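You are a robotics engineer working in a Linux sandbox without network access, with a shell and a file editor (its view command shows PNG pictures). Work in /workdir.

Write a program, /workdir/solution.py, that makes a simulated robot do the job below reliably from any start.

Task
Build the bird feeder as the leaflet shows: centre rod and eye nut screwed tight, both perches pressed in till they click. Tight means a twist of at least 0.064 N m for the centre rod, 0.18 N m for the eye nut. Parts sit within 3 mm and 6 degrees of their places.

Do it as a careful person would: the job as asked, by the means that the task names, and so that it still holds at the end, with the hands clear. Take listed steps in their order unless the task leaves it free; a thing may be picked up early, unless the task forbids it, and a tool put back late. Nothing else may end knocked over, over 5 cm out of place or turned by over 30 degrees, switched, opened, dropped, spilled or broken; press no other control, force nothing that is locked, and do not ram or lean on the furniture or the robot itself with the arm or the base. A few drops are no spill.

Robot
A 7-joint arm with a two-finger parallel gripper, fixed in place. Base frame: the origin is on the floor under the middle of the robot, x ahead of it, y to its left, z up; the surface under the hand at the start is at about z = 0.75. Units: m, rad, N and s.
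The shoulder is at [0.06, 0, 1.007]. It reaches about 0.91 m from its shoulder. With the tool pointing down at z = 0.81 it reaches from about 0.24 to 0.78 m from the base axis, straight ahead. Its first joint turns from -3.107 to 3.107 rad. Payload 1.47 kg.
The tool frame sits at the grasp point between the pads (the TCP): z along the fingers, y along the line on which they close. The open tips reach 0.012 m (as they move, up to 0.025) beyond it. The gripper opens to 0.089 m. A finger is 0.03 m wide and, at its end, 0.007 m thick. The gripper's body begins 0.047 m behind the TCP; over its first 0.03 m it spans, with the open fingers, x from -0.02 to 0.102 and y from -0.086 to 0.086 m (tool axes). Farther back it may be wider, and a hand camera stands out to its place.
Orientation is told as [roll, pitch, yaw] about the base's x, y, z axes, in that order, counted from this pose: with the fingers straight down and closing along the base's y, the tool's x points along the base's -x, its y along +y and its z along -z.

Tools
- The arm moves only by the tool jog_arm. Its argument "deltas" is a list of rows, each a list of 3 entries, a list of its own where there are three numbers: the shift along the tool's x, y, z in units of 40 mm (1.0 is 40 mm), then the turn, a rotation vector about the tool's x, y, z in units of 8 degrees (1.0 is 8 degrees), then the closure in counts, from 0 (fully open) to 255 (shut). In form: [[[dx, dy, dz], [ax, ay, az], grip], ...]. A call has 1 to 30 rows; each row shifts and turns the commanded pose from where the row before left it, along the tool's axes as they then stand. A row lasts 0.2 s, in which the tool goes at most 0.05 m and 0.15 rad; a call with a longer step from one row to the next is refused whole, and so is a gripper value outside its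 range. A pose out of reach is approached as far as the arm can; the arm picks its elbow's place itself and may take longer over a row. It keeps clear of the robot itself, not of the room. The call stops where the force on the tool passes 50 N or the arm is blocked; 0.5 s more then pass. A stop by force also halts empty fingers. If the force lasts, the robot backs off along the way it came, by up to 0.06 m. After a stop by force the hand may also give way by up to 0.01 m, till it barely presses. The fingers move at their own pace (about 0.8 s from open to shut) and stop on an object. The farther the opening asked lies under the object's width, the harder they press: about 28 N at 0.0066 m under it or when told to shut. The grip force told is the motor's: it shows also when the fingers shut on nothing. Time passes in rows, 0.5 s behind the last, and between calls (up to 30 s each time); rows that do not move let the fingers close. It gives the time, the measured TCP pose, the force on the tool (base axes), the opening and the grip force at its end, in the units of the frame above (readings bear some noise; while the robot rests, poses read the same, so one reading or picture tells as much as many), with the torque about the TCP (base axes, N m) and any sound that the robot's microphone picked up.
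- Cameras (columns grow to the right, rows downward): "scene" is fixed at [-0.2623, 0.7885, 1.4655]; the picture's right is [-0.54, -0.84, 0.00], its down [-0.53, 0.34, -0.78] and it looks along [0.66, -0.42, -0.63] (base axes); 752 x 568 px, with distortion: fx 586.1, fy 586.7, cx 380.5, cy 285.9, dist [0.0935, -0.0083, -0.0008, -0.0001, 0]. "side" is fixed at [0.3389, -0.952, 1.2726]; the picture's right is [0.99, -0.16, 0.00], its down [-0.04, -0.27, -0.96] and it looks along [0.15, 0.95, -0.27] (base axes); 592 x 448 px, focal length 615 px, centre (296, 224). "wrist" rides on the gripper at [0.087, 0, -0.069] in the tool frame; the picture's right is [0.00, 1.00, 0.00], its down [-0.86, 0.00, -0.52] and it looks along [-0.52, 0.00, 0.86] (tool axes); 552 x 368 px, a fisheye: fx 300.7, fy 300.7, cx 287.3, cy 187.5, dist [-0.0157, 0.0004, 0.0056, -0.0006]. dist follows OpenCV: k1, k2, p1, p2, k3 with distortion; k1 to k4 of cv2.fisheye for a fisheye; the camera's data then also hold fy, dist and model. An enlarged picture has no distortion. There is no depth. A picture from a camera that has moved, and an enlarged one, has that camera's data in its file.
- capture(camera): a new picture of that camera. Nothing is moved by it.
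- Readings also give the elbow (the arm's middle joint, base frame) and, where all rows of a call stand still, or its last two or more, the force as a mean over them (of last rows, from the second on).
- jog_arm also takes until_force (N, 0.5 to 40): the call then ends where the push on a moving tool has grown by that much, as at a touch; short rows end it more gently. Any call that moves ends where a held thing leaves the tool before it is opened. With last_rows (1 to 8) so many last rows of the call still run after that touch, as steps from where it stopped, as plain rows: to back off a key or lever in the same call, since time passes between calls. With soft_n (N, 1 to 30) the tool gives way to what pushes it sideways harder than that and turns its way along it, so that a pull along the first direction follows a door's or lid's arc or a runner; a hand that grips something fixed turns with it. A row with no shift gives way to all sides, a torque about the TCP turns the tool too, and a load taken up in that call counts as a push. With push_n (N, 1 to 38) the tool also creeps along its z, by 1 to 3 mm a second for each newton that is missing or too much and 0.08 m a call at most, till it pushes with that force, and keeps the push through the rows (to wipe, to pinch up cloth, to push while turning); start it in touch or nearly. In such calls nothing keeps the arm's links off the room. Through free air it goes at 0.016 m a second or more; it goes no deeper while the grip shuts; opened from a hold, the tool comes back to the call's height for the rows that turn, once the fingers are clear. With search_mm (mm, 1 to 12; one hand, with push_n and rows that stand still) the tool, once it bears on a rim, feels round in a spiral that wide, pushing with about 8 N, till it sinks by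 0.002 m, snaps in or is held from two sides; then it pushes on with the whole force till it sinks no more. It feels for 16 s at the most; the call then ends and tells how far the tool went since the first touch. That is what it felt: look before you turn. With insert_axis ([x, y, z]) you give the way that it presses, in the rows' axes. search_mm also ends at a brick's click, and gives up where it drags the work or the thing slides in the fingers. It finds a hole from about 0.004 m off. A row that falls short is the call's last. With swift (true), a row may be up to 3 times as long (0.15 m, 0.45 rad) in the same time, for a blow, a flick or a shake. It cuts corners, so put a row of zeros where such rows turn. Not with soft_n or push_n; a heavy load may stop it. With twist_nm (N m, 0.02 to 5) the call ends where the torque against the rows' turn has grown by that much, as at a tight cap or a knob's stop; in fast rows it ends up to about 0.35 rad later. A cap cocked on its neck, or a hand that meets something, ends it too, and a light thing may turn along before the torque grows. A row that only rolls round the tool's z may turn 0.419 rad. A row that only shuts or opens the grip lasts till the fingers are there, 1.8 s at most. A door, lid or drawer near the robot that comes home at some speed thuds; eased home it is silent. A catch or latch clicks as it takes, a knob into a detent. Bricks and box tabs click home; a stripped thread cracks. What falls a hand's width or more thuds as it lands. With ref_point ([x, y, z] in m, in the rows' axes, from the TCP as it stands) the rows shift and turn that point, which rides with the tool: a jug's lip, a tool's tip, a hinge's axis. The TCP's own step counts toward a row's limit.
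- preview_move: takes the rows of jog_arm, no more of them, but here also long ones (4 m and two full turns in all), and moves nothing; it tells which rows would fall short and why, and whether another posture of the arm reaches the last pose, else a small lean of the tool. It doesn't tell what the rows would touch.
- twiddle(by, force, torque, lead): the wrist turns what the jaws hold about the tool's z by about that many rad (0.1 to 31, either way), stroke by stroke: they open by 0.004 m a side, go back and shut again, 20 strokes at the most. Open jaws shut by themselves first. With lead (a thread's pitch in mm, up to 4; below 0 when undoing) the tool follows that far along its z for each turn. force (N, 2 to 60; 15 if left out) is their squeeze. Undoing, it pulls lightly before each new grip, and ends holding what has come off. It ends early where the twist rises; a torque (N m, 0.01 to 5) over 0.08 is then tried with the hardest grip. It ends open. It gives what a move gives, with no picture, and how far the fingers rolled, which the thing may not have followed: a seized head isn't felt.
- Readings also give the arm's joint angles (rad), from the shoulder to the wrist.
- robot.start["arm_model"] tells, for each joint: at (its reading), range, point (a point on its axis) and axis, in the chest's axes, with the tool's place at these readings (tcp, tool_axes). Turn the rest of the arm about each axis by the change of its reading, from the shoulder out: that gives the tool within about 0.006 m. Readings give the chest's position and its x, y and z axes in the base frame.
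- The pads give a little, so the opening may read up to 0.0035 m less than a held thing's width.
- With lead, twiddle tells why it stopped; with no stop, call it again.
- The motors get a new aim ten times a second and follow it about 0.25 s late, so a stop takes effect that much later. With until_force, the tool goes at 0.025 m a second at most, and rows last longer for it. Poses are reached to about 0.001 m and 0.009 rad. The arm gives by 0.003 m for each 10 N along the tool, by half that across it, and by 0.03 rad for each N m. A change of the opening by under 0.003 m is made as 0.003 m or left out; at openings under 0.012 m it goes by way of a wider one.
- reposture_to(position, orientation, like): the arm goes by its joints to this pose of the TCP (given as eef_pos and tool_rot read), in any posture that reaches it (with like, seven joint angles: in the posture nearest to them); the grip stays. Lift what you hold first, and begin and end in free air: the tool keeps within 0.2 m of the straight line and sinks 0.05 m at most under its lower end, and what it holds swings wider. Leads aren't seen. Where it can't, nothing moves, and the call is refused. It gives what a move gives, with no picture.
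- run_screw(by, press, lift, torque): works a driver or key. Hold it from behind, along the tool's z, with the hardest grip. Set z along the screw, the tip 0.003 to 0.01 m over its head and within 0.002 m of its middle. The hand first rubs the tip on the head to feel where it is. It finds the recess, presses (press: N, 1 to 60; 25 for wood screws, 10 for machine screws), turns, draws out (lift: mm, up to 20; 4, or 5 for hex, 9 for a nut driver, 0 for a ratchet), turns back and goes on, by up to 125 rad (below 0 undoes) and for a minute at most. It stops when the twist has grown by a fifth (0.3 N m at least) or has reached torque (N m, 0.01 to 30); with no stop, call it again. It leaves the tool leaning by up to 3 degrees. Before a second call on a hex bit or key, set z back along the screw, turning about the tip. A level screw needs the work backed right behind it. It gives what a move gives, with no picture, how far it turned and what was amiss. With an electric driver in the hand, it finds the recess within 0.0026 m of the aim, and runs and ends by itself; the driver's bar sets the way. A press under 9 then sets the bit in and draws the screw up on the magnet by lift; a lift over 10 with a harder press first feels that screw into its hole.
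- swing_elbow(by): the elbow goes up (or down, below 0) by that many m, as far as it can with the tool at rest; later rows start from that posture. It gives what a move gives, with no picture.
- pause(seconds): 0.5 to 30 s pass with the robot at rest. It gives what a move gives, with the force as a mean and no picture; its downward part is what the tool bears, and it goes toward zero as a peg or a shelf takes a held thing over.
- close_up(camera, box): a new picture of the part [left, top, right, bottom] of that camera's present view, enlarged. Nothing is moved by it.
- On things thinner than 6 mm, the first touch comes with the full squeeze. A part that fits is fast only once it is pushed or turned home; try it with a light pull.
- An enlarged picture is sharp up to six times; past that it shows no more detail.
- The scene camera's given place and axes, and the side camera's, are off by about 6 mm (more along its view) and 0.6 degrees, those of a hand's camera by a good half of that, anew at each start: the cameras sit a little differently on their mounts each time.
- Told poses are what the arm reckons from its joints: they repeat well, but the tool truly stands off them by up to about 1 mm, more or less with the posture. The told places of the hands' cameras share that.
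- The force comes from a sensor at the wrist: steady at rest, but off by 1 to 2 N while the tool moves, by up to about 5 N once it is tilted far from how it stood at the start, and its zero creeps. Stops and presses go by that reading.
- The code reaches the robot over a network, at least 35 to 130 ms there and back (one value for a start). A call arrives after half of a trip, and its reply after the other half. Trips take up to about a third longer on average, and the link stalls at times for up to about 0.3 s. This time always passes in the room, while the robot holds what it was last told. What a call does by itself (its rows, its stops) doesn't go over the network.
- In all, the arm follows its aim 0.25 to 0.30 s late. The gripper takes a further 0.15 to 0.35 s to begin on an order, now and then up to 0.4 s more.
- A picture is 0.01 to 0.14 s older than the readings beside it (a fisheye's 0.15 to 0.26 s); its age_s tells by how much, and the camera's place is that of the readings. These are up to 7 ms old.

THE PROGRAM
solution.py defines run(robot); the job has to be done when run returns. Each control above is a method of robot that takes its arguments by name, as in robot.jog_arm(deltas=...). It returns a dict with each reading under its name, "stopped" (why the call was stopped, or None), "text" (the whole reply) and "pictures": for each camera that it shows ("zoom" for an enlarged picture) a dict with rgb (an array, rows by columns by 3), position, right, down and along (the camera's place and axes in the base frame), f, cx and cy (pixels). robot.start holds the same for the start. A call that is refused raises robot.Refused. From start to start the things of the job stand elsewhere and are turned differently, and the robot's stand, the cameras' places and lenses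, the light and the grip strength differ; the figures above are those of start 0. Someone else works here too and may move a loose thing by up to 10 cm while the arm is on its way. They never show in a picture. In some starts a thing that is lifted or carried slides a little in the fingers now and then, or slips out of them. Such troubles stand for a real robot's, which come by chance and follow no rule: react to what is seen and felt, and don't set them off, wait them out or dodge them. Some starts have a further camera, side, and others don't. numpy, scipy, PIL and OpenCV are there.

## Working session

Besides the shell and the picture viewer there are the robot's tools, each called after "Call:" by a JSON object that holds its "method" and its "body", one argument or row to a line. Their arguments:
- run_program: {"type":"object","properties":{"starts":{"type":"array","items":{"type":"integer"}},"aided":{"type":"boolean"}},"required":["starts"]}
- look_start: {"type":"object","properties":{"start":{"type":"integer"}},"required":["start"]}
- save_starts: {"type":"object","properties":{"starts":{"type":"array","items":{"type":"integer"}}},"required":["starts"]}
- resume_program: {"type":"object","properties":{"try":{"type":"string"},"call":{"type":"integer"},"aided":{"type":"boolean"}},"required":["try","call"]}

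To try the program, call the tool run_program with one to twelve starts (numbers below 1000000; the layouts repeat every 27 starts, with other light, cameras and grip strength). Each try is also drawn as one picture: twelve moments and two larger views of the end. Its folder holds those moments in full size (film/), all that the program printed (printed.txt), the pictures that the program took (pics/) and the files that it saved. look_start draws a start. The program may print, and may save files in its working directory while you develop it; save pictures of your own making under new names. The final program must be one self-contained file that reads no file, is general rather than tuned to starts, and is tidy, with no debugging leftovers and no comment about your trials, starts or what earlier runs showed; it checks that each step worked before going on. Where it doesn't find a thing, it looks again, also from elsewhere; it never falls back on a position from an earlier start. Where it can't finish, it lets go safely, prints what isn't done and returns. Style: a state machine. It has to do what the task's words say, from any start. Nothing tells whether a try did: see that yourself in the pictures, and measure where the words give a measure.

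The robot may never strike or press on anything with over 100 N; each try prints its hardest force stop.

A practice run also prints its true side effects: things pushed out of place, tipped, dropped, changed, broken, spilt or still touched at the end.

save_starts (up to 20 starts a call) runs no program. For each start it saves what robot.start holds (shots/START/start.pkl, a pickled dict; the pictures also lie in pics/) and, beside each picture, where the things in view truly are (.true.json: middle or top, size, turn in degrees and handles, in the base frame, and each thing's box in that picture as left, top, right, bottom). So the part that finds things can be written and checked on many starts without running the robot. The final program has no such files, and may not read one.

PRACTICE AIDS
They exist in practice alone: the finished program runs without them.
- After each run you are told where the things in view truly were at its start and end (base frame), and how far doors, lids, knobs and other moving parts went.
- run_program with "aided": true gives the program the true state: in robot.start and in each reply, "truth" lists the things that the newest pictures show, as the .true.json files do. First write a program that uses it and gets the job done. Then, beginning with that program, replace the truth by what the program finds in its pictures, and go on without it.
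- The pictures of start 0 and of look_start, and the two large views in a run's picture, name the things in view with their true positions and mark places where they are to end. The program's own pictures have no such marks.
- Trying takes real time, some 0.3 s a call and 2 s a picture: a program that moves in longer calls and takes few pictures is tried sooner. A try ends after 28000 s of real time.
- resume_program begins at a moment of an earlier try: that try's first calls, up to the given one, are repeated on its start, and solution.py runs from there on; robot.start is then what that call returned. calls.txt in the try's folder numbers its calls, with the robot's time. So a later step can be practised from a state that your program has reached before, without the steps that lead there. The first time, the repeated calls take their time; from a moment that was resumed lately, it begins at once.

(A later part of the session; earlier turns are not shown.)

View /workdir/runs/034_start2719/film.png

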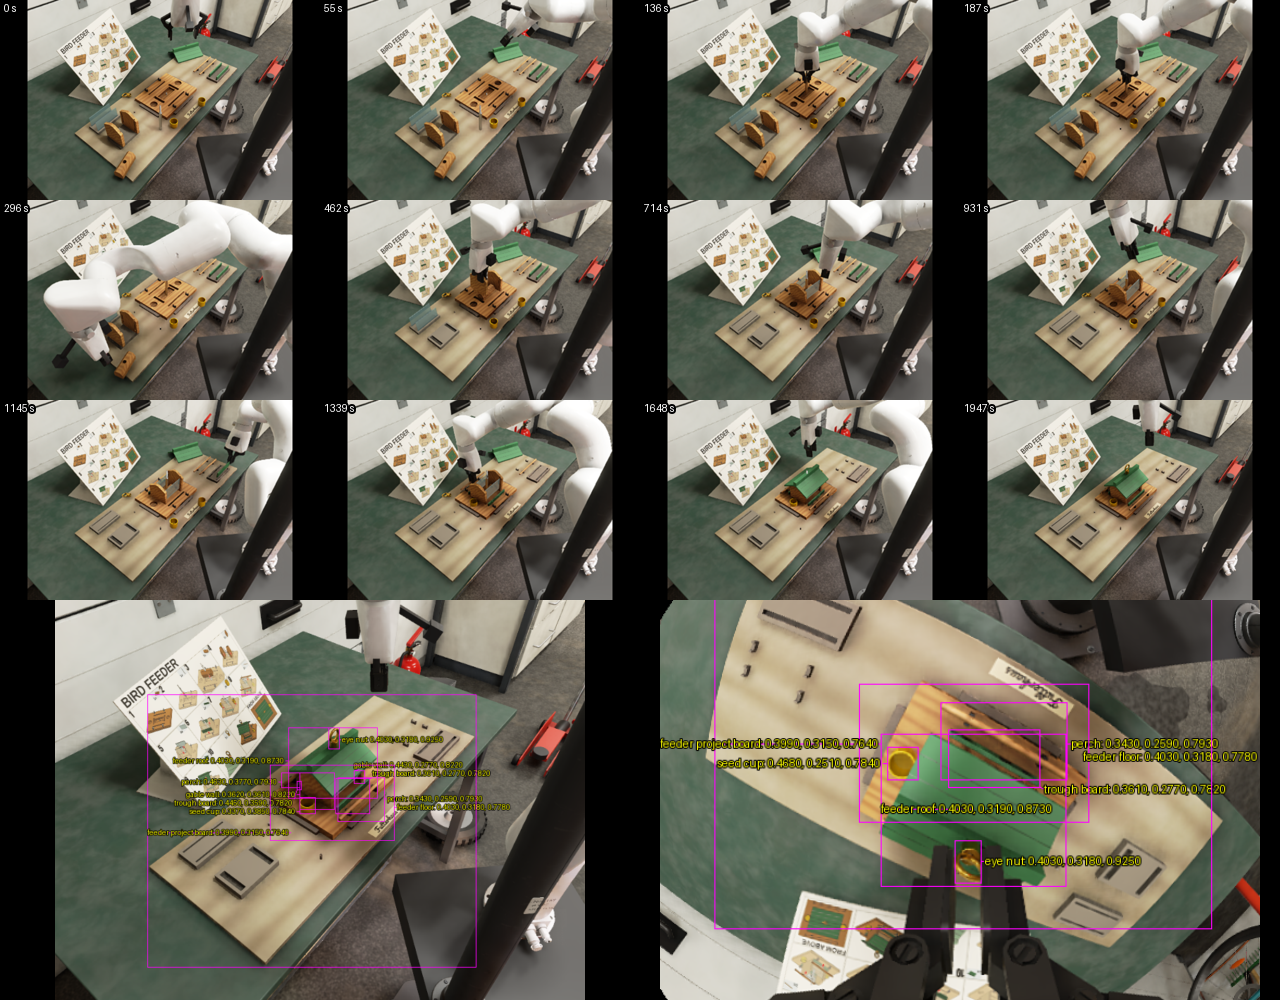

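```bash
cd /workdir/dev && wc -l src/*.py && cat src/h_plan.py
```

```text
   298 src/a_geometry.py
   346 src/b_shapes.py
   224 src/c_vision.py
   223 src/d_arm.py
   317 src/e_find.py
   167 src/f_world.py
   142 src/g_eyes.py
   294 src/h_plan.py
   677 src/i_build.py
  2688 total
# ----------------------------------------------------------------------------------------------
# Choosing grips
# ----------------------------------------------------------------------------------------------
Stance = collections.namedtuple("Stance", "cost pose opening")
Plan = collections.namedtuple("Plan", "cost grip take put settled final")


class Planner:
    """Chooses how to take a part and how to set it down, within reach and clear of all things."""

    STEEPEST = rad(68)
    HOVER = 48

    def __init__(self, arm, bench):
        self.arm, self.bench = arm, bench

    def leaning(self, tools):
        """What the hand's lean costs in these poses."""
        lean = np.arccos(np.clip(-tools[..., 2, 2], -1, 1))
        return np.where(lean < self.STEEPEST, (lean / rad(35)) ** 2 + 1.5 * np.maximum(-tools[..., 2, 0], 0), np.inf)

    def strain(self, tool, rise):
        """The cost of a pose for the arm: without bounds where it is out of reach."""
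        low = self.arm.kinematics.solve(tool)
        high = None if low is None else self.arm.kinematics.solve(backed(tool, rise))
        if high is None or abs(high[6] - low[6]) > 1:
            return np.inf
        beyond = np.maximum([0.95 - high[3], abs(low[4]) - 0.8, 0.3 - low[5], abs(low[6]) - 2.5], 0)
        return beyond @ (2, 0.3, 2.5, 1)

    def stance(self, part, grip, pose, margins, rise, bound=np.inf):
        """The best of the equal poses of a part for this grip, with the opening for it, or None.

        The open fingers keep one of the margins from the part, and the hand can draw back so far.
        """
        things, best = self.bench.things(part), None
        poses = pose @ np.array(part.kind.twins)
        costs = self.leaning(poses @ grip.pose)
        for cost, twin in zip(np.sort(costs), poses[np.argsort(costs)]):
            if cost >= bound - 0.02:
                break
            tool = twin @ grip.pose
            for margin in margins:
                opening = min(round(grip.width + 2 * margin), int(WIDE_OPEN))
                room = self.bench.room(hand_shape(round(grip.width)), tool, things, 8.0)
                for height in range(0, int(rise) + 1, 12):
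                    if room >= 0.4:
                        room = self.bench.room(hand_shape(opening), backed(tool, height),
                                               things + [(part.shape, twin)] * (grip.spare and height > 0), room)
                total = cost + 1.5 / room - 1.5 / 8 + 4 / margin - 4 / margins[0] if room >= 0.4 else np.inf
                if total < bound:
                    total += self.strain(tool, rise)
                if total < bound:
                    best, bound = Stance(total, twin, opening), total
                if room > 4:
                    break
        return best

    def take(self, part, grip, pose, bound=np.inf):
        return self.stance(part, grip._replace(pose=grip.skew @ grip.pose), pose, (8, 5, 3), self.HOVER, bound)

    @staticmethod
    def price(part, grip):
        """The cost of a grip, with more for each like it that has failed."""
        return grip.cost + 3 * sum(np.dot(apart(grip.pose, pose), (1, 40)) < 12 for pose in part.fumbled)

    @staticmethod
    def finishes(part, grip):
        """Whether a grip is fit for putting the part in."""
        return not grip.spare and not (part.twist and grip.pose[2, 2] > -0.999)

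    def direct(self, part, pose):
        """The best plan that takes a part from this pose to its place in one grip, or None."""
        best = None
        goal = self.bench.board @ raised(part.place, part.release)
        for grip in sorted(part.kind.plain_grips, key=lambda grip: grip.cost):
            price = self.price(part, grip)
            bound = (np.inf if best is None else best.cost) - price
            take = self.finishes(part, grip) and self.take(part, grip, pose, bound)
            put = take and self.stance(part, grip, goal, (2,), part.rim + 20, bound - take.cost)
            if put:
                best = Plan(price + take.cost + put.cost, grip, take, put, goal, True)
        return best

    def press(self, part):
        """The tool's pose with the tips of the shut fingers on a perch that is in its place."""
        choices = [(grip.cost + stance.cost, stance.pose @ grip.pose) for grip in FINGERTIPS
                   if (stance := self.stance(part, grip, self.bench.board @ part.place, (0.5,), 36))]
        if not choices:
            raise Setback("it is out of reach")
        return min(choices, key=lambda choice: choice[0])[1]

    def handiness(self, point, room):
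        """How good a place with so much room round it is for working there, and for a part to fall on."""
        brink = max(TABLE_EDGE + 220 - apply(inverse(self.bench.board), point)[1], 0)
        return room - abs(np.linalg.norm(point[:2]) - 470) / 5 - brink / 2.5

    def spots(self, part):
        """Free places on the board, well apart, within easy reach and not tried again and again, the best first."""
        things = self.bench.things(part, BOARD)
        rated = []
        for x, y in itertools.product(range(-360, 361, 20), range(-125, 116, 20)):
            point = apply(self.bench.board, (x, y, 0))
            probes = point + np.outer((5, 60, 120), Z)
            room = min(shape.distance(apply(inverse(pose), probes), 90.0) for shape, pose in things)
            if room > 30:
                visits = sum(np.linalg.norm((point - other)[:2]) < 70 for other in part.visited)
                rated.append((self.handiness(point, room) - 40 * max(visits - 1, 0), point))
        spots = []
        for _, point in sorted(rated, key=lambda item: -item[0]):
            if len(spots) < 5 and all(np.linalg.norm(point - other) > 80 for other in spots):
                spots.append(point)
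        return spots

    def stops(self, part, awry=False):
        """Where a part can wait for another grip: for each way of resting, a list of stops for each spot.

        A part that lies awry may also be let go just as it lies, on the board or a little above it.
        """
        kind, bench, spots = part.kind, self.bench, self.spots(part)

        def free(stops, *ground):
            things = bench.things(part, *ground)
            return [stop for stop in stops if bench.room(kind.shape, stop.settled, things, 3) >= 3]

        def at(spot, rest):
            poses = [shift(spot - apply(pose, kind.shape.centre) * (1, 1, 0)) @ pose
                     for pose in kind.headings(rest, 12)]
            return free([Stop(pose, bench.laid_flat(kind, pose)) for pose in poses], BOARD)

        lowest = apply(part.pose, kind.shape.corners)[:, 2].min()
        rests = kind.steady_rests + [raised(part.pose, height - lowest) for height in (0, 8) if awry]
        ways = [[at(spot, rest) for spot in spots] for rest in rests]
        ways += [[free([Stop(*bench.board @ np.array(nook))], BOARD, FLOOR, FITTINGS)] for nook in kind.nooks]
        return [[stops for stops in way if stops] for way in ways if any(way)]

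    def ease(self, kind, pose, relief=None):
        """For each grip, a lower bound of its cost at this pose; without bounds where the hand would dig in."""
        tools = (pose @ np.array(kind.twins))[:, None] @ np.array([grip.pose for grip in kind.grips])
        costs, widths = self.leaning(tools), np.array([round(grip.width) for grip in kind.grips])
        for width in set(widths.tolist()):
            chosen = np.isfinite(costs) & (widths == width)
            corners = np.concatenate([hand_shape(width).corners, hand_shape(width + 6).solids[0].corners,
                                      hand_shape(width + 6).solids[1].corners])
            points = corners @ tools[chosen][:, :3, :3].transpose(0, 2, 1) + tools[chosen][:, None, :3, 3]
            ground = self.bench.ground(pose[:3, 3]) if relief is None else relief.heights(points)
            costs[chosen] += np.where((points[..., 2] - ground).min(1) < 0.3, np.inf, 0)
        return costs.min(0)

    def plan(self, part):
        """The first move of the shortest series that brings a part to its place, or None.

        A part that is seen very nearly flat on the ground may also be taken as lying just so.
        """
        pose = self.bench.pose(part)
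        flat = self.bench.laid_flat(part.kind, pose)
        poses = [pose] + [flat] * int(np.abs(apply(flat - pose, part.shape.corners)).max() < 2.5)
        plans = itertools.chain((self.direct(part, pose) for pose in poses),
                                (Detour(self, part, self.stops(part, awry)).plan(poses) for awry in (False, True)))
        return next(filter(None, plans), None)

    def mended(self, part, plan, held):
        """The plan for a part that has slid in the fingers: as before if that still works, else to the easiest stop."""
        grip = plan.grip._replace(pose=inverse(held))
        put = self.stance(part, grip, plan.put.pose, (2,), 36)
        if put:
            return plan._replace(put=put, settled=plan.settled @ inverse(plan.put.pose) @ put.pose)
        bound = np.inf
        for stop in joined(joined(self.stops(part))):
            put = self.stance(part, grip, stop.put, (4, 2), 36, bound)
            if put:
                bound = put.cost
                plan = plan._replace(put=put, settled=stop.settled @ inverse(stop.put) @ put.pose, final=False)
        return plan

    def behind(self, part, direction):
        """A pose of the shut fingers, as low as can be, from which they can push a part in a direction; or None."""
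        bench, hand, thing = self.bench, hand_shape(0), (part.shape, self.bench.pose(part))
        centre, corners = apply(thing[1], part.shape.centre), apply(thing[1], part.shape.corners)
        for height, lean, side in itertools.product(np.arange(corners[:, 2].min() + 1, corners[:, 2].max(), 4),
                                                    rad([0, 20, -20]), SIDES):
            tool = frame((*centre[:2], height + 7 * abs(lean)), side * direction, pointing(heading(direction), lean))
            tools = [shift(-back * direction) @ tool @ shift(-tip_depth(0) * Z)
                     for back in np.arange(part.shape.radius + 20, 0, -3)]
            touch = next((k for k, tool in enumerate(tools) if bench.room(hand, tool, [thing], 1, False) < -0.5), 0)
            tool = tools[touch - 3]
            if touch > 2 and self.strain(tool, 30) < 3 and all(
                    bench.room(hand, raised(tool, rise), bench.things(), 0.5) >= 0.5 for rise in (0, 12, 30)):
                return tool
        return None

    def shove(self, part):
        """Where to put the shut fingers beside a part, and the shift with which they push it to a freer place."""
        bench, shape, pose = self.bench, part.shape, self.bench.pose(part)
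        centre, things = apply(pose, shape.centre), bench.things(part)
        start, rated = bench.room(shape, raised(pose, 1.5), things, 1.0), []
        for direction in ring((0, 0, 0), 1, count=24):
            tool = self.behind(part, direction)
            for way in np.outer(range(12, 121 * (tool is not None), 12), direction):
                ground, way_in = bench.ground(centre + way), way @ bench.board[:3, 1]
                inland = apply(shift(way_in * Y) @ part.pose, shape.corners)[:, 1].min() - TABLE_EDGE
                if (way_in < -1 and inland < 50
                        or bench.room(shape, shift(way + 1.5 * Z) @ pose, things, 1.0) < start - 1
                        or bench.room(hand_shape(0), shift(way + 7 * direction) @ tool, things, 0.4) < 0.4
                        or ground < min(bench.level, bench.ground(centre))):
                    break
                flat = bench.laid_flat(part.kind, shift(way) @ pose)
                under = [BOARD] * int(ground >= bench.level) + [FLOOR] * int(ground > bench.level)
                room = bench.room(shape, flat, bench.things(part, *under), 30.0, table=False)
                rating = self.handiness(centre + way, 4 * room) - abs(np.linalg.norm(way) - 40) / 8
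                visits = sum(np.linalg.norm(centre + way - other) < 30 for other in [centre, *part.visited])
                rated.append((rating - 40 * visits + 3 * CHANCE.normal(), flat, tool, way + 7 * direction))
        if not rated:
            raise Setback("the fingers can't get at it")
        rated.sort(key=lambda item: -item[0])
        relief = Relief(bench.board, things)
        return next((item for item in rated[:80] if self.offers_grip(part, item[1], relief)), rated[0])[2:]

    def offers_grip(self, part, pose, relief):
        """Whether one of the easiest grips can be had on a part in this pose."""
        costs = self.ease(part.kind, pose, relief)
        return any(self.take(part, part.kind.grips[index], pose)
                   for index in np.argsort(costs)[:min(40, np.isfinite(costs).sum())])


class Detour:
    """Finds how to bring a part to its place by way of stops, at each of which it gets a new grip.

    The outlooks have, for each way of resting and each grip, a lower bound of the cost of setting the part down so
    and finishing from there: the first in one more move, the second in two, and so on.
    """

    MOST_STOPS = 4
    EFFORT = 12000

    def __init__(self, planner, part, ways):
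        self.planner, self.part, self.ways = planner, part, ways
        self.prices = np.array([planner.price(part, grip) for grip in part.kind.grips])
        self.relief = Relief(planner.bench.board, planner.bench.things(part))
        self.settings, self.outlets, self.outlooks, self.effort = {}, {}, [], 0
        puts, takes = (np.array([planner.ease(part.kind, way[0][0][k]) for way in self.ways]) for k in (0, 1))
        onward = np.where([planner.finishes(part, grip) for grip in part.kind.grips],
                          planner.ease(part.kind, planner.bench.board @ raised(part.place, part.release)), np.inf)
        while self.ways and len(self.outlooks) < self.MOST_STOPS:
            self.outlooks.append(puts + (takes + onward + self.prices).min(1, keepdims=True))
            onward = self.outlooks[-1].min(0)

    def plan(self, poses):
        """The best first move, from one of these poses, of a series with as few stops as can be; or None."""
        for later, pose in itertools.product(range(len(self.outlooks)), poses):
            self.effort = 0
            plans = list(itertools.islice(self.moves(pose, later), 6))
            if plans:
                return min(plans, key=lambda plan: plan.cost)
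        return None

    def moves(self, pose, later):
        """The moves from a pose to a stop after which so many later stops are enough."""
        part, planner = self.part, self.planner
        costs = self.prices + self.outlooks[later].min(0)
        costs += planner.ease(part.kind, pose, self.relief)
        for index in np.argsort(costs)[:min(150, np.isfinite(costs).sum())]:
            grip = part.kind.grips[index]
            self.effort += 1
            take = self.effort < self.EFFORT and planner.take(part, grip, pose)
            if take and (index, later) not in self.settings:
                self.settings[index, later] = self.setting(index, later)
            if take and self.settings[index, later]:
                cost, put, settled = self.settings[index, later]
                yield Plan(self.prices[index] + take.cost + cost, grip, take, put, settled, False)

    def setting(self, index, later):
        """How to set the part down in a grip so that it can go on: the cost, the stance and the pose it settles in."""
        grip, costs = self.part.kind.grips[index], self.outlooks[later][:, index]
        for way in np.argsort(costs)[:np.isfinite(costs).sum()]:
            for stops in self.ways[way]:
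                self.effort += len(stops)
                puts = [(put, stop) for stop in stops
                        if (put := self.planner.stance(self.part, grip, stop.put, (4, 2), 36))]
                for put, stop in sorted(puts, key=lambda pair: pair[0].cost):
                    if self.goes_on(stop, later):
                        cost = put.cost + costs[way] - self.planner.leaning(put.pose @ grip.pose)
                        return cost, put, stop.settled @ inverse(stop.put) @ put.pose
        self.outlooks[later][:, index] = np.inf
        return None

    def goes_on(self, stop, later):
        """Whether the part can be brought from a stop to its place with so many later stops."""
        if (id(stop), later) not in self.outlets:
            self.outlets[id(stop), later] = (next(self.moves(stop.settled, later - 1), None) if later
                                             else self.planner.direct(self.part, stop.settled))
        return self.outlets[id(stop), later] is not None
```

```bash
cd /workdir/dev && sed -n 1,345p src/i_build.py
```

```text
# ----------------------------------------------------------------------------------------------
# The job, as a state machine: each state does one step, checks it and returns the next state
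# ----------------------------------------------------------------------------------------------
class Builder:
    PATIENCE = 30
    TROUBLES = (Setback, ValueError, IndexError)

    def __init__(self, robot):
        self.arm, self.bench = Arm(robot), Bench()
        self.pilot, self.planner = Pilot(self.arm, self.bench), Planner(self.arm, self.bench)
        self.eyes = Eyes(robot, self.arm, self.bench, self.pilot)
        self.views = [View(picture) for picture in robot.start["pictures"].values()]
        self.part = self.plan = self.target = self.trouble = None
        self.tries = self.misses = self.measures = self.strokes = 0
        self.slack = 0.0

    def work(self, state):
        while state:
            on_state(self, state)
            try:
                state = state()
            except self.TROUBLES as trouble:
                trace("SETBACK", trouble if isinstance(trouble, Setback) else traceback.format_exc()[-900:])
                self.tell(trouble)
                self.trouble = trouble
                self.tries += 1
                state = self.recover if self.tries < self.PATIENCE else self.give_up

    def tell(self, news):
        print(f"{(self.part.name if self.part else 'feeder floor').capitalize()}: {news}.")

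    # ---- getting to know the bench ----

    def find_board(self):
        """Finds the feeder floor in the pictures at hand, else in new ones from all over the table."""
        bench = self.bench
        bench.board = None
        board = find_floor(self.views, bench.level)
        for bearing in rad([0, 45, -45, 90, -90]):
            spot = (450 * np.cos(bearing), 450 * np.sin(bearing), bench.level)
            if board is None and self.eyes.go_to_see(spot, 450, bearing + np.pi, 0):
                board = find_floor([self.eyes.wide()], bench.level)
        if board is None:
            self.views = self.eyes.from_the_room()
            raise Setback("the feeder floor is not to be seen")
        bench.board = board if board[:3, 1] @ board[:3, 3] > 0 else board @ HALF_TURN
        return self.calibrate

    def calibrate(self):
        """Looks at the floor from all round, to learn how the hand camera sits."""
        board, self.views = self.bench.board, []
        ahead, way_round = heading(board[:3, 3]), 1 if self.arm.joints[6] < 0 else -1
        for azimuth, slant in rad([(40, 31), (110, 10), (180, 25), (250, 42), (320, 15)]):
            if self.eyes.go_to_see(apply(board, FLOOR_TOP * Z), 330, ahead - way_round * azimuth, slant):
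                self.views.append(self.eyes.close(apply(board, FLOOR.corners), 20))
        self.eyes.calibrate(self.views, height_known=False)
        return self.touch_floor

    def touch_floor(self):
        """Feels the height of the floor with the tips of the shut fingers."""
        arm, bench = self.arm, self.bench
        tools = [bench.board @ shift(x, -50, FLOOR_TOP + tip_depth(0)) @ yaw @ DOWN
                 for x in (92, -92) for yaw in turns_about(Z, 4)]
        tools = [tool for tool in tools if self.pilot.can_stand(raised(tool, 20), 6)]
        if not tools:
            raise Setback("the floor is out of reach")
        tool = min(tools, key=lambda tool: apart(arm.aim, tool)[1])
        self.pilot.open_to(0)
        self.pilot.travel(raised(tool, 20))
        arm.trim()
        touched = arm.follow([raised(tool, -18)], step=1.3, until_force=2)
        bench.board = raised(bench.board, (arm.pose - tool)[2, 3])
        arm.rise(30)
        miss = self.eyes.calibrate(self.views, height_known=True)
        trace("calibrated", miss, bench.board[:3, 3], deg6(difference(UPRIGHT, self.eyes.correction)))
        if not touched or miss > 0.28:
            raise Setback("the floor is not where it was seen")
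        self.pilot.open_to(WIDE_OPEN)
        return self.survey

    def overview(self):
        """Pictures of the whole board from above."""
        board, views = self.bench.board, []
        for x in (-330, -110, 110, 330):
            if self.eyes.go_to_see(apply(board, (x, 0, 0)), 380, heading(-board[:3, 1]), 0):
                views.append(self.eyes.close(apply(board, rectangle(x, 10, 0, 480, 480)), 0))
        return views

    def find(self, part, views, near=None):
        """Notes where the pictures, or closer looks at what they hint at, show a part. Says whether they do."""
        tried = []
        for find in Hunt(part, views, self.bench).finds(near):
            centre = apply(find.pose, part.shape.centre)
            trace("find", part.name, centre, find.merit, find.fullness, find.share)
            if len(tried) < 3 and all(np.linalg.norm(centre - other) > 25 for other in tried):
                tried.append(centre)
                pose = find.pose if find.fullness > 0.4 and find.share > 0.6 else self.look_closely(part, find.pose)
                if pose is not None:
                    self.bench.note(part, pose)
                    return True
        return False

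    def look_closely(self, part, pose):
        """The pose in which close looks show a part that lies about here, or None."""
        centre = apply(pose, part.shape.centre)
        self.views = self.eyes.look_round(centre, part.shape, 2 if part.rack is None else 3)
        if not self.views:
            return None
        finds = Hunt(part, self.views, self.bench).finds(centre, [pose])
        trace("close", [(round(float(f.merit)), round(float(f.fullness), 2), round(float(f.share), 2)) for f in finds[:3]])
        best = finds[0]
        sure = best.seated or best.fullness > 0.2 and best.share > 0.45 or best.fullness > 0.8 and best.share > 0.3
        return best.pose if sure else None

    def survey(self):
        """Sees which way round the board lies, and where the leaflet and the loose parts are."""
        bench, views = self.bench, self.overview()
        racks = [fit(FITTINGS, bench.board @ way, views, (2, 2, 0.5, 0.1, 0.1, 0.5)) for way in (UPRIGHT, HALF_TURN)]
        trace("racks", [round(float(r.share), 2) for r in racks])
        if abs(racks[1].share - racks[0].share) < 0.05:
            raise Setback("the racks are not to be made out")
        if racks[1].share > racks[0].share:
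            bench.board = bench.board @ HALF_TURN
        self.eyes.calibrate_room()
        bench.leaflet = find_leaflet(views + self.eyes.from_the_room()[:1], bench.board, bench.things())
        trace("leaflet", None if bench.leaflet is None else bench.leaflet[:3, 3])
        for part in sorted(bench.parts, key=lambda part: -np.ptp(part.shape.bounds, axis=0).prod()):
            if part.pose is None:
                self.find(part, views)
        return self.choose

    # ---- fetching a part ----

    def choose(self):
        """Goes on to the next step of the leaflet."""
        part = next((part for part in self.bench.parts if not part.fitted), None)
        if part is None:
            return self.inspect
        self.part, self.plan, self.tries, self.misses, self.strokes = part, None, 0, 0, 0
        return self.search if part.pose is None else self.locate

    def search(self):
        """Looks for the part round where it was last, then over the whole bench."""
        part, bench, eyes = self.part, self.bench, self.eyes
        self.pilot.open_to(WIDE_OPEN)
        if part.pose is not None:
            point = apply(bench.board, apply(part.pose, part.shape.centre) * (1, 1, 0))
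            views = [eyes.close(ball(point, 170), 0) for azimuth, slant in rad([(180, 0), (125, 35), (235, 35)])
                     if eyes.go_to_see(point, 370, heading(point) + azimuth + 0.3 * CHANCE.normal(), slant)]
            if self.find(part, views, point):
                return self.locate
        if self.find(part, self.overview()) or self.find(part, eyes.from_the_room()):
            return self.locate
        self.tries += 4
        raise Lost("it is not to be seen")

    def look_in_seat(self):
        """The part's pose, if a close look shows it about where it is thought to be in its rack or place; else None."""
        part, bench = self.part, self.bench
        pose, others = bench.pose(part), bench.things(part, BOARD)
        self.views = self.eyes.look_round(apply(pose, part.shape.centre), part.shape)
        seen, loose = (fit(part.shape, pose, self.views, spread, others, shift(part.shape.centre))
                       for spread in ((2.5, 2.5, 0.3, 0.05, 0.05, 1), (3, 3, 4, part.sway, 3, 3)))
        trace("seen at", seen.share, loose.share, deg6(difference(seen.pose, loose.pose)))
        if part.near(part.pose, part.place) or loose.share > seen.share + 0.12:
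            seen = loose
        return seen.pose if seen.share > 0.45 else None

    def locate(self):
        """Takes a close look at where the part is thought to be. A grip after which it has toppled counts as failed."""
        part, bench = self.part, self.bench
        pose = bench.pose(part)
        seated = part.seated(part.pose)
        seen = self.look_in_seat() if seated else self.look_closely(part, pose)
        if seen is None:
            raise Lost("it is not where it was")
        show(self.views, part.shape, seen, bench.things(part))
        trace("moved", deg6(difference(pose, seen)), true_at(self, seen))
        bench.note(part, seen)
        distance, angle = part.kind.error(seen, pose)
        if self.plan and np.sin(angle) > 0.35:
            part.fumbled.append(self.plan.grip.pose)
        if distance > 12 + part.shape.radius / 4:
            raise Setback("it has moved")
        if part.kind is CUP or part.kind is GABLE and not seated:
            bench.note(part, self.right_way_round(seen))
        if part.sits() and part.fast:
            part.fitted = True
            return self.choose
        return self.press if part.kind is PERCH and part.engaged() else self.take

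    def right_way_round(self, pose):
        """The pose of a cup or a gable wall with its hollows on the right side, after more looks if need be."""
        kind, others = self.part.kind, self.bench.things(self.part)
        right = read_mark(kind.mark, pose, self.views, others)
        for side in SIDES:
            if right is None:
                azimuth = heading(side * pose[:3, :3] @ kind.mark.facing)
                views = self.eyes.look_at(apply(pose, kind.shape.centre), kind.shape, azimuth, rad(52), 30)
                right = read_mark(kind.mark, pose, self.views + views, others)
        return pose if right is None else right

    def adopt(self, plan):
        self.plan, self.target = plan, inverse(self.bench.board) @ plan.put.pose

    def take(self):
        """Has a last look from just above the part, and grips it."""
        part, bench, arm = self.part, self.bench, self.arm
        self.tries += 1
        if self.tries >= self.PATIENCE:
            raise Setback("it does not come to its place")
        plan = self.planner.plan(part)
        if plan is None:
            return self.shove
        trace("plan", plan.cost, plan.final, plan.grip.spare, plan.grip.width, np.array(plan.grip.point), plan.grip.pose[:3, 2], np.degrees(apart(plan.grip.skew, UPRIGHT)[1]), plan.take.pose[2, :3], plan.put.pose[2, :3])
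        self.adopt(plan)
        self.measures = 0
        pose, grip, others = plan.take.pose, plan.grip.skew @ plan.grip.pose, bench.things(part)
        self.pilot.open_to(plan.take.opening)
        self.pilot.travel(backed(pose @ grip, Planner.HOVER))
        arm.trim()
        view = self.eyes.close(apply(pose, part.shape.corners), 14)
        level = inverse(pose) @ shift(apply(pose, part.shape.centre))
        seen = fit(part.shape, pose, [view], (2, 2, 0.3, 0.2, 0.2, 2), others, level)
        show([view], part.shape, seen.pose, others)
        trace("hover", seen.share, deg6(difference(pose @ level, seen.pose @ level)))
        if seen.share < 0.35:
            raise Setback("it has moved")
        tool = fit(part.shape, pose, [view, *self.views], (1, 1, 0.3, 0.1, 0.1, 1), others, level, False).pose @ grip
        scraping = plan.grip.spare and bench.room(hand_shape(round(plan.grip.width)), tool, others, 2) < 1.6
        part.fumbled.append(plan.grip.pose)
        stopped = arm.follow([backed(tool, Planner.HOVER - 8), backed(tool, -1.2 * scraping)], step=5, until_force=5)
        if stopped and apart(arm.pose, tool)[0] > 2.5:
            raise Setback("the fingers met something")
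        arm.set_gap(0)
        trace("gap", arm.gap, arm.force, deg6(difference(tool, arm.pose)), stopped)
        if not self.grips_it():
            raise (Lost if arm.gap < 1 else Setback)("the fingers did not get it")
        part.fast = False
        self.pilot.held = inverse(plan.grip.pose @ motion(difference(tool, arm.pose) * (1, 0, 1, 0, 1, 0)))
        if part.twist and part.engaged():
            return self.screw
        self.pilot.load, arm.snapped = part, False
        return self.lift

    def shove(self):
        """Pushes a part that offers no grip to a freer place, with the shut fingers."""
        part, arm = self.part, self.arm
        if part.seated(part.pose):
            raise Setback("the fingers can't get at it")
        tool, way = self.planner.shove(part)
        part.visited.append(apply(self.bench.pose(part), part.shape.centre))
        trace("NOTE shove", way @ self.bench.board[:3, :3], tool[:3, 2], apply(inverse(self.bench.board) @ tool, tip_depth(0) * Z))
        self.pilot.open_to(0)
        self.pilot.travel(raised(tool, 30))
        arm.trim()
        if arm.follow([raised(tool, 6), raised(tool, -1.5)], step=2, until_force=2):
            if (arm.pose - tool)[2, 3] > 2.5:
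                raise Setback("the fingers met something")
            arm.move(raised(arm.aim, 0.6))
        arm.follow([shift(way) @ arm.aim], step=4, until_force=6)
        trace("shoved", arm.force, arm.reply["stopped"])
        back = shift(-6 * unit(way)) @ arm.aim
        self.bench.note(part, shift((back - tool)[:3, 3] * (1, 1, 0)) @ self.bench.pose(part))
        arm.move(back)
        arm.rise(30)
        self.pilot.open_to(WIDE_OPEN)
        return self.locate

    def lift(self):
        """Lifts the part a little, and sets it down again for a new grip if it has slid or swung far."""
        part, arm = self.part, self.arm
        start = arm.aim
        arm.rise(25, backed)
        if not self.holding():
            raise Lost("it slipped out of the fingers")
        slide = self.slide_seen()
        if np.linalg.norm(slide * (1, 1, 1, 0, 30, 0)) > 10 and len(part.fumbled) < 6:
            trace("NOTE put back")
            arm.follow([start], step=2.5, until_force=3)
            self.let_go(self.plan.take.opening)
            return self.locate
        part.fumbled.pop()
        return self.carry

    def grips_it(self):
        width = self.plan.grip.width
        return max(width - 3.5, 0.8) < self.arm.gap < width + 3

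    def holding(self):
        return self.pilot.load is not None and self.grips_it()

    def tool_for(self, pose):
        """The tool's pose with the held part at this pose on the board."""
        return self.bench.board @ pose @ inverse(self.pilot.held)

    def tool_at(self, height):
        """The tool's pose with the held part so high over its target."""
        return self.tool_for(raised(self.target, height))

    def height(self):
        """How high the held part is over its target."""
        centre = self.part.shape.centre
        return (apply(self.arm.pose @ self.pilot.held, centre) - apply(self.bench.board @ self.target, centre))[2]

    def carry(self):
        """Brings the part over its place, or over the spot where it is to be set down for another grip."""
        goal = self.tool_at(self.part.rim + 15 if self.plan.final else 22)
        self.pilot.travel(self.arm.over(goal, 20))
        if not self.holding():
            raise Lost("it slipped out of the fingers")
        if self.arm.follow([goal], step=5, until_force=5):
            raise Setback("it meets something on its way down")
        return self.line_up

    def set_down(self):
        """Sets the part down for another grip; at a nook it feels for the slot."""
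        in_nook = apart(self.plan.settled, self.plan.put.pose)[1] > 0.01
        for aside in (0, 1.5, -1.5, 3, -3, 4.5, -4.5) if in_nook else (0,):
            target = self.target @ shift(aside * Y)
            free = self.guide([raised(target, 17), raised(target, -8)], 2.5, step=1.5)
            self.state("set")
            if self.height() < 6:
                break
            if free:
                raise Setback("the arm does not get it down")
        self.bench.note(self.part, self.plan.settled)
        self.part.visited.append(apply(self.plan.settled, self.part.shape.centre))
        self.let_go(self.plan.put.opening)
        return self.locate

    def see_floor(self, views, others):
        """Notes where the floor has got to between its fences."""
        for spread in ((1.5, 1.5, 0.2, 0.05, 0.05, 0.5), (8, 8, 5, 2, 2, 2)):
            floor = fit(FLOOR, self.bench.board, views, spread, others)
            trace("floor", floor.share, floor.length, deg6(difference(self.bench.board, floor.pose)))
            if floor.share > 0.72 and floor.length > 50:
                return self.bench.follow_floor(floor.pose)

    def slide_seen(self):
        """How all cameras see the part to have slid along the pads and turned on them, as a motion at the pads."""
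        part, held, tool = self.part, self.pilot.held, self.arm.pose
        corners = apply(tool @ held, part.shape.corners)
        corners = np.concatenate([corners, corners - 15 * Z])
        self.views = [view.reduced(2.5 * np.linalg.norm(corners.mean(0) - view.eye))
```

```bash
cd /workdir/dev && sed -n 345,680p src/i_build.py
```

```text
        self.views = [view.reduced(2.5 * np.linalg.norm(corners.mean(0) - view.eye))
                      for view in [self.eyes.close(corners, 16), *self.eyes.from_the_room(corners)]]
        down, others = unit(tool[2, :3] * (-1, 0, -1)), self.bench.things(part, BOARD)
        pads = inverse(held) @ PADS
        still = fit(part.shape, tool @ held, self.views, (1, 0.6, 1, 0.3, 0.7, 0.3), others, pads)
        moves = [shift(sunk * down) for sunk in (0, 11, 22)]
        if self.plan.grip.spare:
            point = apply(held, self.plan.grip.point)
            axis = Y * np.sign(np.cross(apply(held, part.shape.centre) - point, down)[1])
            moves += [about(point, axis * swing) for swing in rad([15, 30, 45, 65, 85])]
        slid = [fit(part.shape, tool @ move @ held, self.views, (7, 0.6, 7, 0.3, 8, 0.3), others, pads)
                for move in moves]
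        gains = [(support(seen) - support(still)) / (still.length + 1) for seen in slid]
        seen = slid[np.argmax(gains)]
        slide = difference(tool @ PADS, seen.pose @ pads) * (1, 0, 1, 0, 1, 0)
        trace("in hand", still.share, seen.share, still.length, np.array(gains), deg6(slide), true_at(self, tool @ held))
        if max(gains) > 0.03: show(self.views, part.shape, seen.pose, others)
        return slide * (seen.share > 0.45 and max(gains) > 0.03)

    def allow_for(self, slide):
        """Takes over so much of a slide as is more than the cameras' doubt."""
        slide = slide * np.repeat([np.linalg.norm(slide[:3]) > 2.5, abs(slide[4]) > rad(1.2)], 3)
        self.pilot.held = PADS @ motion(slide) @ inverse(PADS) @ self.pilot.held

    def line_up(self):
        """Looks at the floor, and whether the part has slid in the fingers."""
        part, bench, arm = self.part, self.bench, self.arm
        arm.trim()
        if np.linalg.norm(self.target[:2, 3]) < 100:
            self.see_floor([self.eyes.close(apply(bench.board, FLOOR.corners), 5)],
                           [*bench.things(part, FLOOR, BOARD), (part.shape, arm.pose @ self.pilot.held)])
        slide = self.slide_seen()
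        if self.measures < 2 and np.linalg.norm(slide * (1, 1, 1, 0, 100, 0)) > 2.5:
            return self.measure
        if not self.plan.final:
            return self.set_down
        if part.kind in (GABLE, TROUGH, CUP):
            return self.tilt_in
        return self.slide_in if part.kind is PANE else self.lower

    def measure(self):
        """Holds the part up to the fixed cameras, to see how it lies in the fingers now."""
        self.measures += 1
        self.eyes.show_to_room()
        self.allow_for(self.slide_seen())
        if np.dot(apart(self.pilot.held, inverse(self.plan.grip.pose)), (1, 60)) > 8:
            self.adopt(self.planner.mended(self.part, self.plan, self.pilot.held))
            trace("NOTE mended", self.plan.final, self.target[:3, 3])
        return self.carry

    # ---- putting it in ----

    def state(self, tag):
        trace(tag, self.height(), deg6(difference(self.bench.board @ shift(self.target[:3, 3]), self.arm.pose @ self.pilot.held @ inverse(self.target) @ shift(self.target[:3, 3]))),
              self.arm.force, self.arm.gap, (self.arm.reply["stopped"] or "")[:20])

    def guide(self, poses, force, step=4.0):
        """Takes the held part through poses on the board. Says whether it met less than this force."""
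        return not self.arm.follow([self.tool_for(pose) for pose in poses], step, 0.04, until_force=force)

    def tilt_in(self):
        """Sets one corner into its slot, slides it against the walls, and rights the part on the way down."""
        part, target = self.part, self.target
        across = (1, 0) if self.misses % 2 == 0 else (0.8, 0.6)
        half, tilt, inside = {GABLE: ((6, 30), (8, 3.5), (2.6, 3.5)),
                              TROUGH: ((62, 3), (2, 12), (3.5, 2.2)),
                              CUP: np.outer((17, 8, 3.2), across)}[part.kind]
        inside = np.multiply(inside, (1, 1.35, 0.7)[self.misses % 3])
        hand = apply(inverse(self.bench.board), self.tool_for(target)[:3, 3])
        sides = np.where(np.abs(target[:2, 3]) > 1, np.sign(target[:2, 3]), np.copysign(1, hand[:2])) * np.sign(half)
        corner = target[:3, 3] + np.append(sides * half, part.rim)
        lean = np.cross(Z, np.append(sides * rad(tilt), 0))

        def pose(inward, depth, share):
            return shift(-np.append(sides * inward, depth)) @ about(corner, share * lean) @ raised(target, part.rim)

        self.guide([pose(inside, -6, 1)], 6, step=8)
        for stage, force in (((inside, 2, 1), 6), ((-1.3, 2.8, 1), 10), ((-1, 3.8, 0), 10)):
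            self.guide([pose(*stage)], force)
            self.state("stage")
        self.guide([raised(target, 2), raised(target, -0.5)], 6)
        self.state("down")
        if part.rim - 4 < self.height() < part.rim + 2 and part.kind is not TROUGH:
            self.arm.feel_for_hole(3)
            self.state("felt")
        if 1.5 < self.height() < part.rim - 2.5:
            self.arm.follow([raised(self.arm.aim, -self.height() - 2)], step=4, until_force=12)
            self.state("down")
        if self.height() > part.rim - 4:
            raise Setback("it does not go in")
        return self.release

    def slide_in(self):
        """Hooks one end of a pane into its groove, then the other, each from the low side of the gable's slope."""
        target = self.target
        side = np.sign(target[1, 3])
        end = np.copysign(1, apply(inverse(self.bench.board), self.tool_for(target)[:3, 3])[0])
        higher = (0, 1, -1)[self.misses % 3]

        def pose(along, first, second):
            first, second = (np.array([x * 53.5, side * out, GROOVE_LIP - target[2, 3] + up + higher])
                             for x, (out, up) in ((end, first), (-end, second)))
            tilt = turn(np.cross(end * X, unit(first - second)))
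            foot = target[:3, 3]
            return shift(foot + first + end * along * X) @ tilt @ shift(-foot - end * 53.5 * X) @ target

        for stage in ((-1.5, (3, 5), (3, 13)), (-1.5, (3, 0.6), (3, 8.6)), (-1.5, (-1.4, 0.6), (-1, 8.6)),
                      (-1.5, (-0.8, -3), (-0.8, 5)), (1.4, (0, -3), (3, 5)), (1.4, (0, -3.5), (3, 0.6)),
                      (1.4, (0, -3.5), (-1.5, 0.6)), (1.2, (0, -5), (-1.1, -4)), (0, (0, -9), (0, -9))):
            if not self.guide([pose(*stage)], 4):
                self.state(str(stage))
                raise Setback("it does not go in")
        self.guide([raised(target, -1)], 5)
        self.state("down")
        if self.height() > 9:
            raise Setback("it does not go in")
        return self.release

    def lower(self):
        """Lowers a part straight, and feels for the way where it meets a rim."""
        part, arm = self.part, self.arm
        for twist in rad([0, 0.5, -1, 1.5, -2]):
            arm.follow([raised(arm.aim, -self.height() - 1.5)], step=4, until_force=5)
            self.state("down")
            if self.height() < 3:
                return self.centre_grip if part.twist else self.release
            if self.height() > part.rim + 3:
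                break
            arm.follow([about(apply(arm.aim @ self.pilot.held, (0, 0, 0)), twist * Z) @ arm.aim])
            arm.feel_for_hole(3)
            self.state("felt")
        raise Setback("it does not go in")

    def centre_grip(self):
        """Takes a new grip on a part that stands on its thread, if it has slid off the axis of the hand."""
        arm = self.arm
        tool = arm.aim @ self.pilot.held @ self.plan.grip.pose
        self.bench.note(self.part, arm.pose @ self.pilot.held)
        self.pilot.load = None
        if np.dot(apart(arm.aim, tool), (1, 40)) > 2:
            arm.set_gap(self.plan.take.opening)
            arm.move(tool, step=3)
            arm.set_gap(0)
            self.pilot.held = inverse(self.plan.grip.pose)
        return self.screw

    def twist_on(self, angle, **options):
        """Turns the held part on its thread. Says whether the twist stopped it."""
        arm = self.arm
        stopped = arm.follow([arm.aim @ shift(0, 0, share * angle / (2 * np.pi)) @ turn(Z * share * angle)
                              for share in (0.5, 1)], swing=0.2, **options)
        self.bench.note(self.part, arm.pose @ self.pilot.held)
        return stopped

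    def grip_anew(self):
        """Lets go, takes the wrist half a turn back, and grips again at the height that the thread has reached."""
        arm = self.arm
        arm.set_gap(20 if self.part.kind is ROD else 44)
        self.slack = arm.twist
        back = raised(arm.aim, max(-self.height() - self.part.release - 1, 0))
        arm.move(*[back @ turn(-Z * np.pi * share) for share in (0.5, 1)], swing=0.4)
        arm.set_gap(0)
        if not self.grips_it():
            raise Setback("the fingers did not get it")

    def screw(self):
        """Turns the part by half turns, with a new grip after each, till it resists."""
        while self.strokes < 36:
            self.strokes += 1
            if self.arm.joints[6] > 1.0:
                self.grip_anew()
            stopped = self.twist_on(min(1.5 - self.arm.joints[6], np.pi), twist_nm=0.04 + 0.35 * self.part.twist)
            if stopped or self.strokes < 3: self.state(f"stroke {self.strokes} {self.arm.joints[6]} {self.arm.reply['moment']}")
            if stopped:
                return self.tighten
        self.strokes = 0
        raise Setback("it does not come tight")

    def tighten(self):
        """Turns on in small steps till the twist is well over what is asked."""
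        part, arm = self.part, self.arm
        log = []
        for step in range(30):
            if arm.joints[6] > 2.4:
                self.grip_anew()
            self.twist_on(0.1)
            first = self.slack - arm.twist
            arm.rest(1)
            lasting = self.slack - arm.twist
            log.append((round(first * 100), round(lasting * 100)))
            if lasting > 1.25 * part.twist + 0.01 or first > 2 * part.twist + 0.01:
                trace("twist", self.slack, log)
                self.tell(f"tight at {max(first, lasting):.2f} N m")
                part.place = shift(part.place[:3, 3]) @ turn(Z * heading(part.pose[:3, 0]))
                return self.release
            if step > 1 and first < 0.035 + 0.1 * part.twist:
                break
        trace("NOTE not tight yet", self.slack, log)
        return self.screw

    def let_go(self, opening):
        self.arm.set_gap(opening)
        self.pilot.load = None
        self.arm.rise(30, backed)

    def release(self):
        part = self.part
        part.pose, part.fast = raised(part.place, part.release * (part.kind is PERCH)), part.kind is not PERCH
        self.let_go(self.plan.put.opening)
        return self.press if part.kind is PERCH else self.check

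    def press(self):
        """Presses a perch into its clips with the tips of the shut fingers, harder each time, till it clicks."""
        part, arm = self.part, self.arm
        tool = self.planner.press(part)
        self.pilot.open_to(0)
        self.pilot.travel(raised(tool, 18))
        arm.trim()
        for force in (12, 20, 28, 35, 40):
            way = [raised(tool, 8), raised(tool, -3 - 0.6 * force)]
            if not arm.follow(way[force > 12:], step=1.5, until_force=force):
                raise Setback("it is not in its clips")
            height = (arm.pose - tool)[2, 3]
            trace("press", force, height, deg6(difference(tool, arm.pose)), arm.force, arm.snapped)
            if height < 1.6 and (arm.snapped or force == 40):
                self.tell("it has clicked" if arm.snapped else "it is pressed home")
                arm.snapped, part.fast, part.pose = False, True, part.place
                arm.rise(30)
                self.pilot.open_to(WIDE_OPEN)
                return self.check
        raise Setback("it does not click")

    def check(self):
        """Looks, from more sides if need be, whether the part sits in its place."""
        part, bench, self.views = self.part, self.bench, []
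        centre = apply(bench.board @ part.place, part.shape.centre)
        inward = heading(bench.board[:3, :3] @ -part.place[:3, 3]) if part.place[:2, 3].any() else heading(centre)
        pivot = shift(part.shape.centre)
        for veer, slant in rad([(-40, 45), (40, 45), (0, 10), (100, 35)]):
            views = self.eyes.look_at(centre, part.shape, inward + veer, slant, 30)
            if views and not self.views:
                self.see_floor([self.eyes.close(apply(bench.board, FLOOR.corners), 5)], bench.things(FLOOR, BOARD))
                views += self.eyes.from_the_room(apply(bench.board @ part.place, part.shape.corners))
            self.views += views
            others = [*bench.things(part, FLOOR), (FLOOR, raised(bench.board, -1))]
            seen = fit(part.shape, bench.board @ part.place, self.views, (1, 1, 5, part.sway, 3, 1), others, pivot)
            bench.note(part, seen.pose)
            trace("check", len(self.views), seen.share, seen.length, deg6(difference(part.place @ pivot, part.pose @ pivot)), true_at(self, bench.board @ part.place))
            if seen.share > 0.55 and seen.length > 30 and part.sits():
                show(self.views, part.shape, seen.pose, others)
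                if part.kind is CUP:
                    bench.note(part, self.right_way_round(seen.pose))
                part.fitted = part.sits()
                break
        if part.kind is PANE and self.tries < 8 and self.walls_splayed():
            part.fitted = part.fast = False
        if not part.fitted:
            raise Setback("it does not sit in its place")
        part.pose = part.place
        return self.choose

    def walls_splayed(self):
        """Whether the gable walls lean apart, as they do where a pane has missed a groove."""
        bench, tops = self.bench, []
        for wall in (part for part in bench.parts if part.kind is GABLE):
            seen = fit(wall.shape, bench.pose(wall), self.views, (0.5, 0.5, 0.5, 0.5, 4, 0.5), bench.things(wall))
            tops.append(apply(seen.pose if seen.share > 0.45 else bench.pose(wall), 85 * Z))
        trace("walls", np.linalg.norm(tops[0] - tops[1]))
        return np.linalg.norm(tops[0] - tops[1]) > 116.5

    # ---- trouble, and the end ----

    def recover(self):
        """Gets the hand clear after a setback, and picks the step to go on with."""
        arm, pilot, part = self.arm, self.pilot, self.part
        if self.holding():
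            self.misses += 1
            arm.rise(np.clip(part.rim + 15 - self.height(), 5, 160))
            if self.misses % 3 == 0 and not part.near(part.pose, part.rack):
                self.turn_back()
                return self.carry
            return self.measure
        if pilot.load is not None:
            self.bench.note(part, self.bench.laid_flat(part.kind, arm.pose @ pilot.held))
            self.trouble = Lost(self.trouble)
        self.let_go(max(arm.gap, self.plan.take.opening if self.plan else WIDE_OPEN))
        if part is None:
            return self.find_board
        return self.search if part.pose is None or isinstance(self.trouble, Lost) else self.locate

    def turn_back(self):
        """Changes the plan, so that the part goes back to where it was taken from."""
        self.adopt(self.plan._replace(put=self.plan.take, settled=self.plan.take.pose, final=False))

    def give_up(self):
        """Puts back what is in the fingers, and lets go."""
        trace("GIVE UP")
        if self.holding():
            with contextlib.suppress(*self.TROUBLES):
                self.arm.rise(40)
                self.turn_back()
                self.carry()
            with contextlib.suppress(*self.TROUBLES):
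                self.arm.follow([raised(self.arm.aim, -self.height() - 8)], step=3, until_force=3)
        with contextlib.suppress(*self.TROUBLES):
            self.let_go(max(self.arm.gap, self.plan.take.opening if self.plan else WIDE_OPEN))
        self.tell("given up")
        return self.report

    def inspect(self):
        """Has a last look at the feeder from above, and goes back to a part that has left its place."""
        bench, views = self.bench, []
        for azimuth in rad([60, 120]):
            if self.eyes.go_to_see(apply(bench.board, 50 * Z), 380, heading(bench.board[:3, 0]) + azimuth, rad(25)):
                views.append(self.eyes.close(apply(bench.board, ball(50 * Z, 150)), 0))
        self.see_floor(views, bench.things(FLOOR, BOARD))
        for part in bench.parts:
            seen = fit(part.shape, bench.pose(part), views, (1, 1, 1, 1, 1, 1), bench.things(part, FLOOR))
            trace("inspect", part.name, seen.share, seen.length)
            if seen.length > 40 and seen.share < 0.3 and not part.doubted:
                part.fitted, part.doubted = False, True
        return self.report if all(part.fitted for part in bench.parts) else self.choose

    def report(self):
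        missing = [part.name for part in self.bench.parts if not part.fitted]
        print(f"Not done: {', '.join(missing)}." if missing else "The bird feeder is built.")


def run(robot):
    builder = Builder(robot)
    builder.work(builder.find_board)
```

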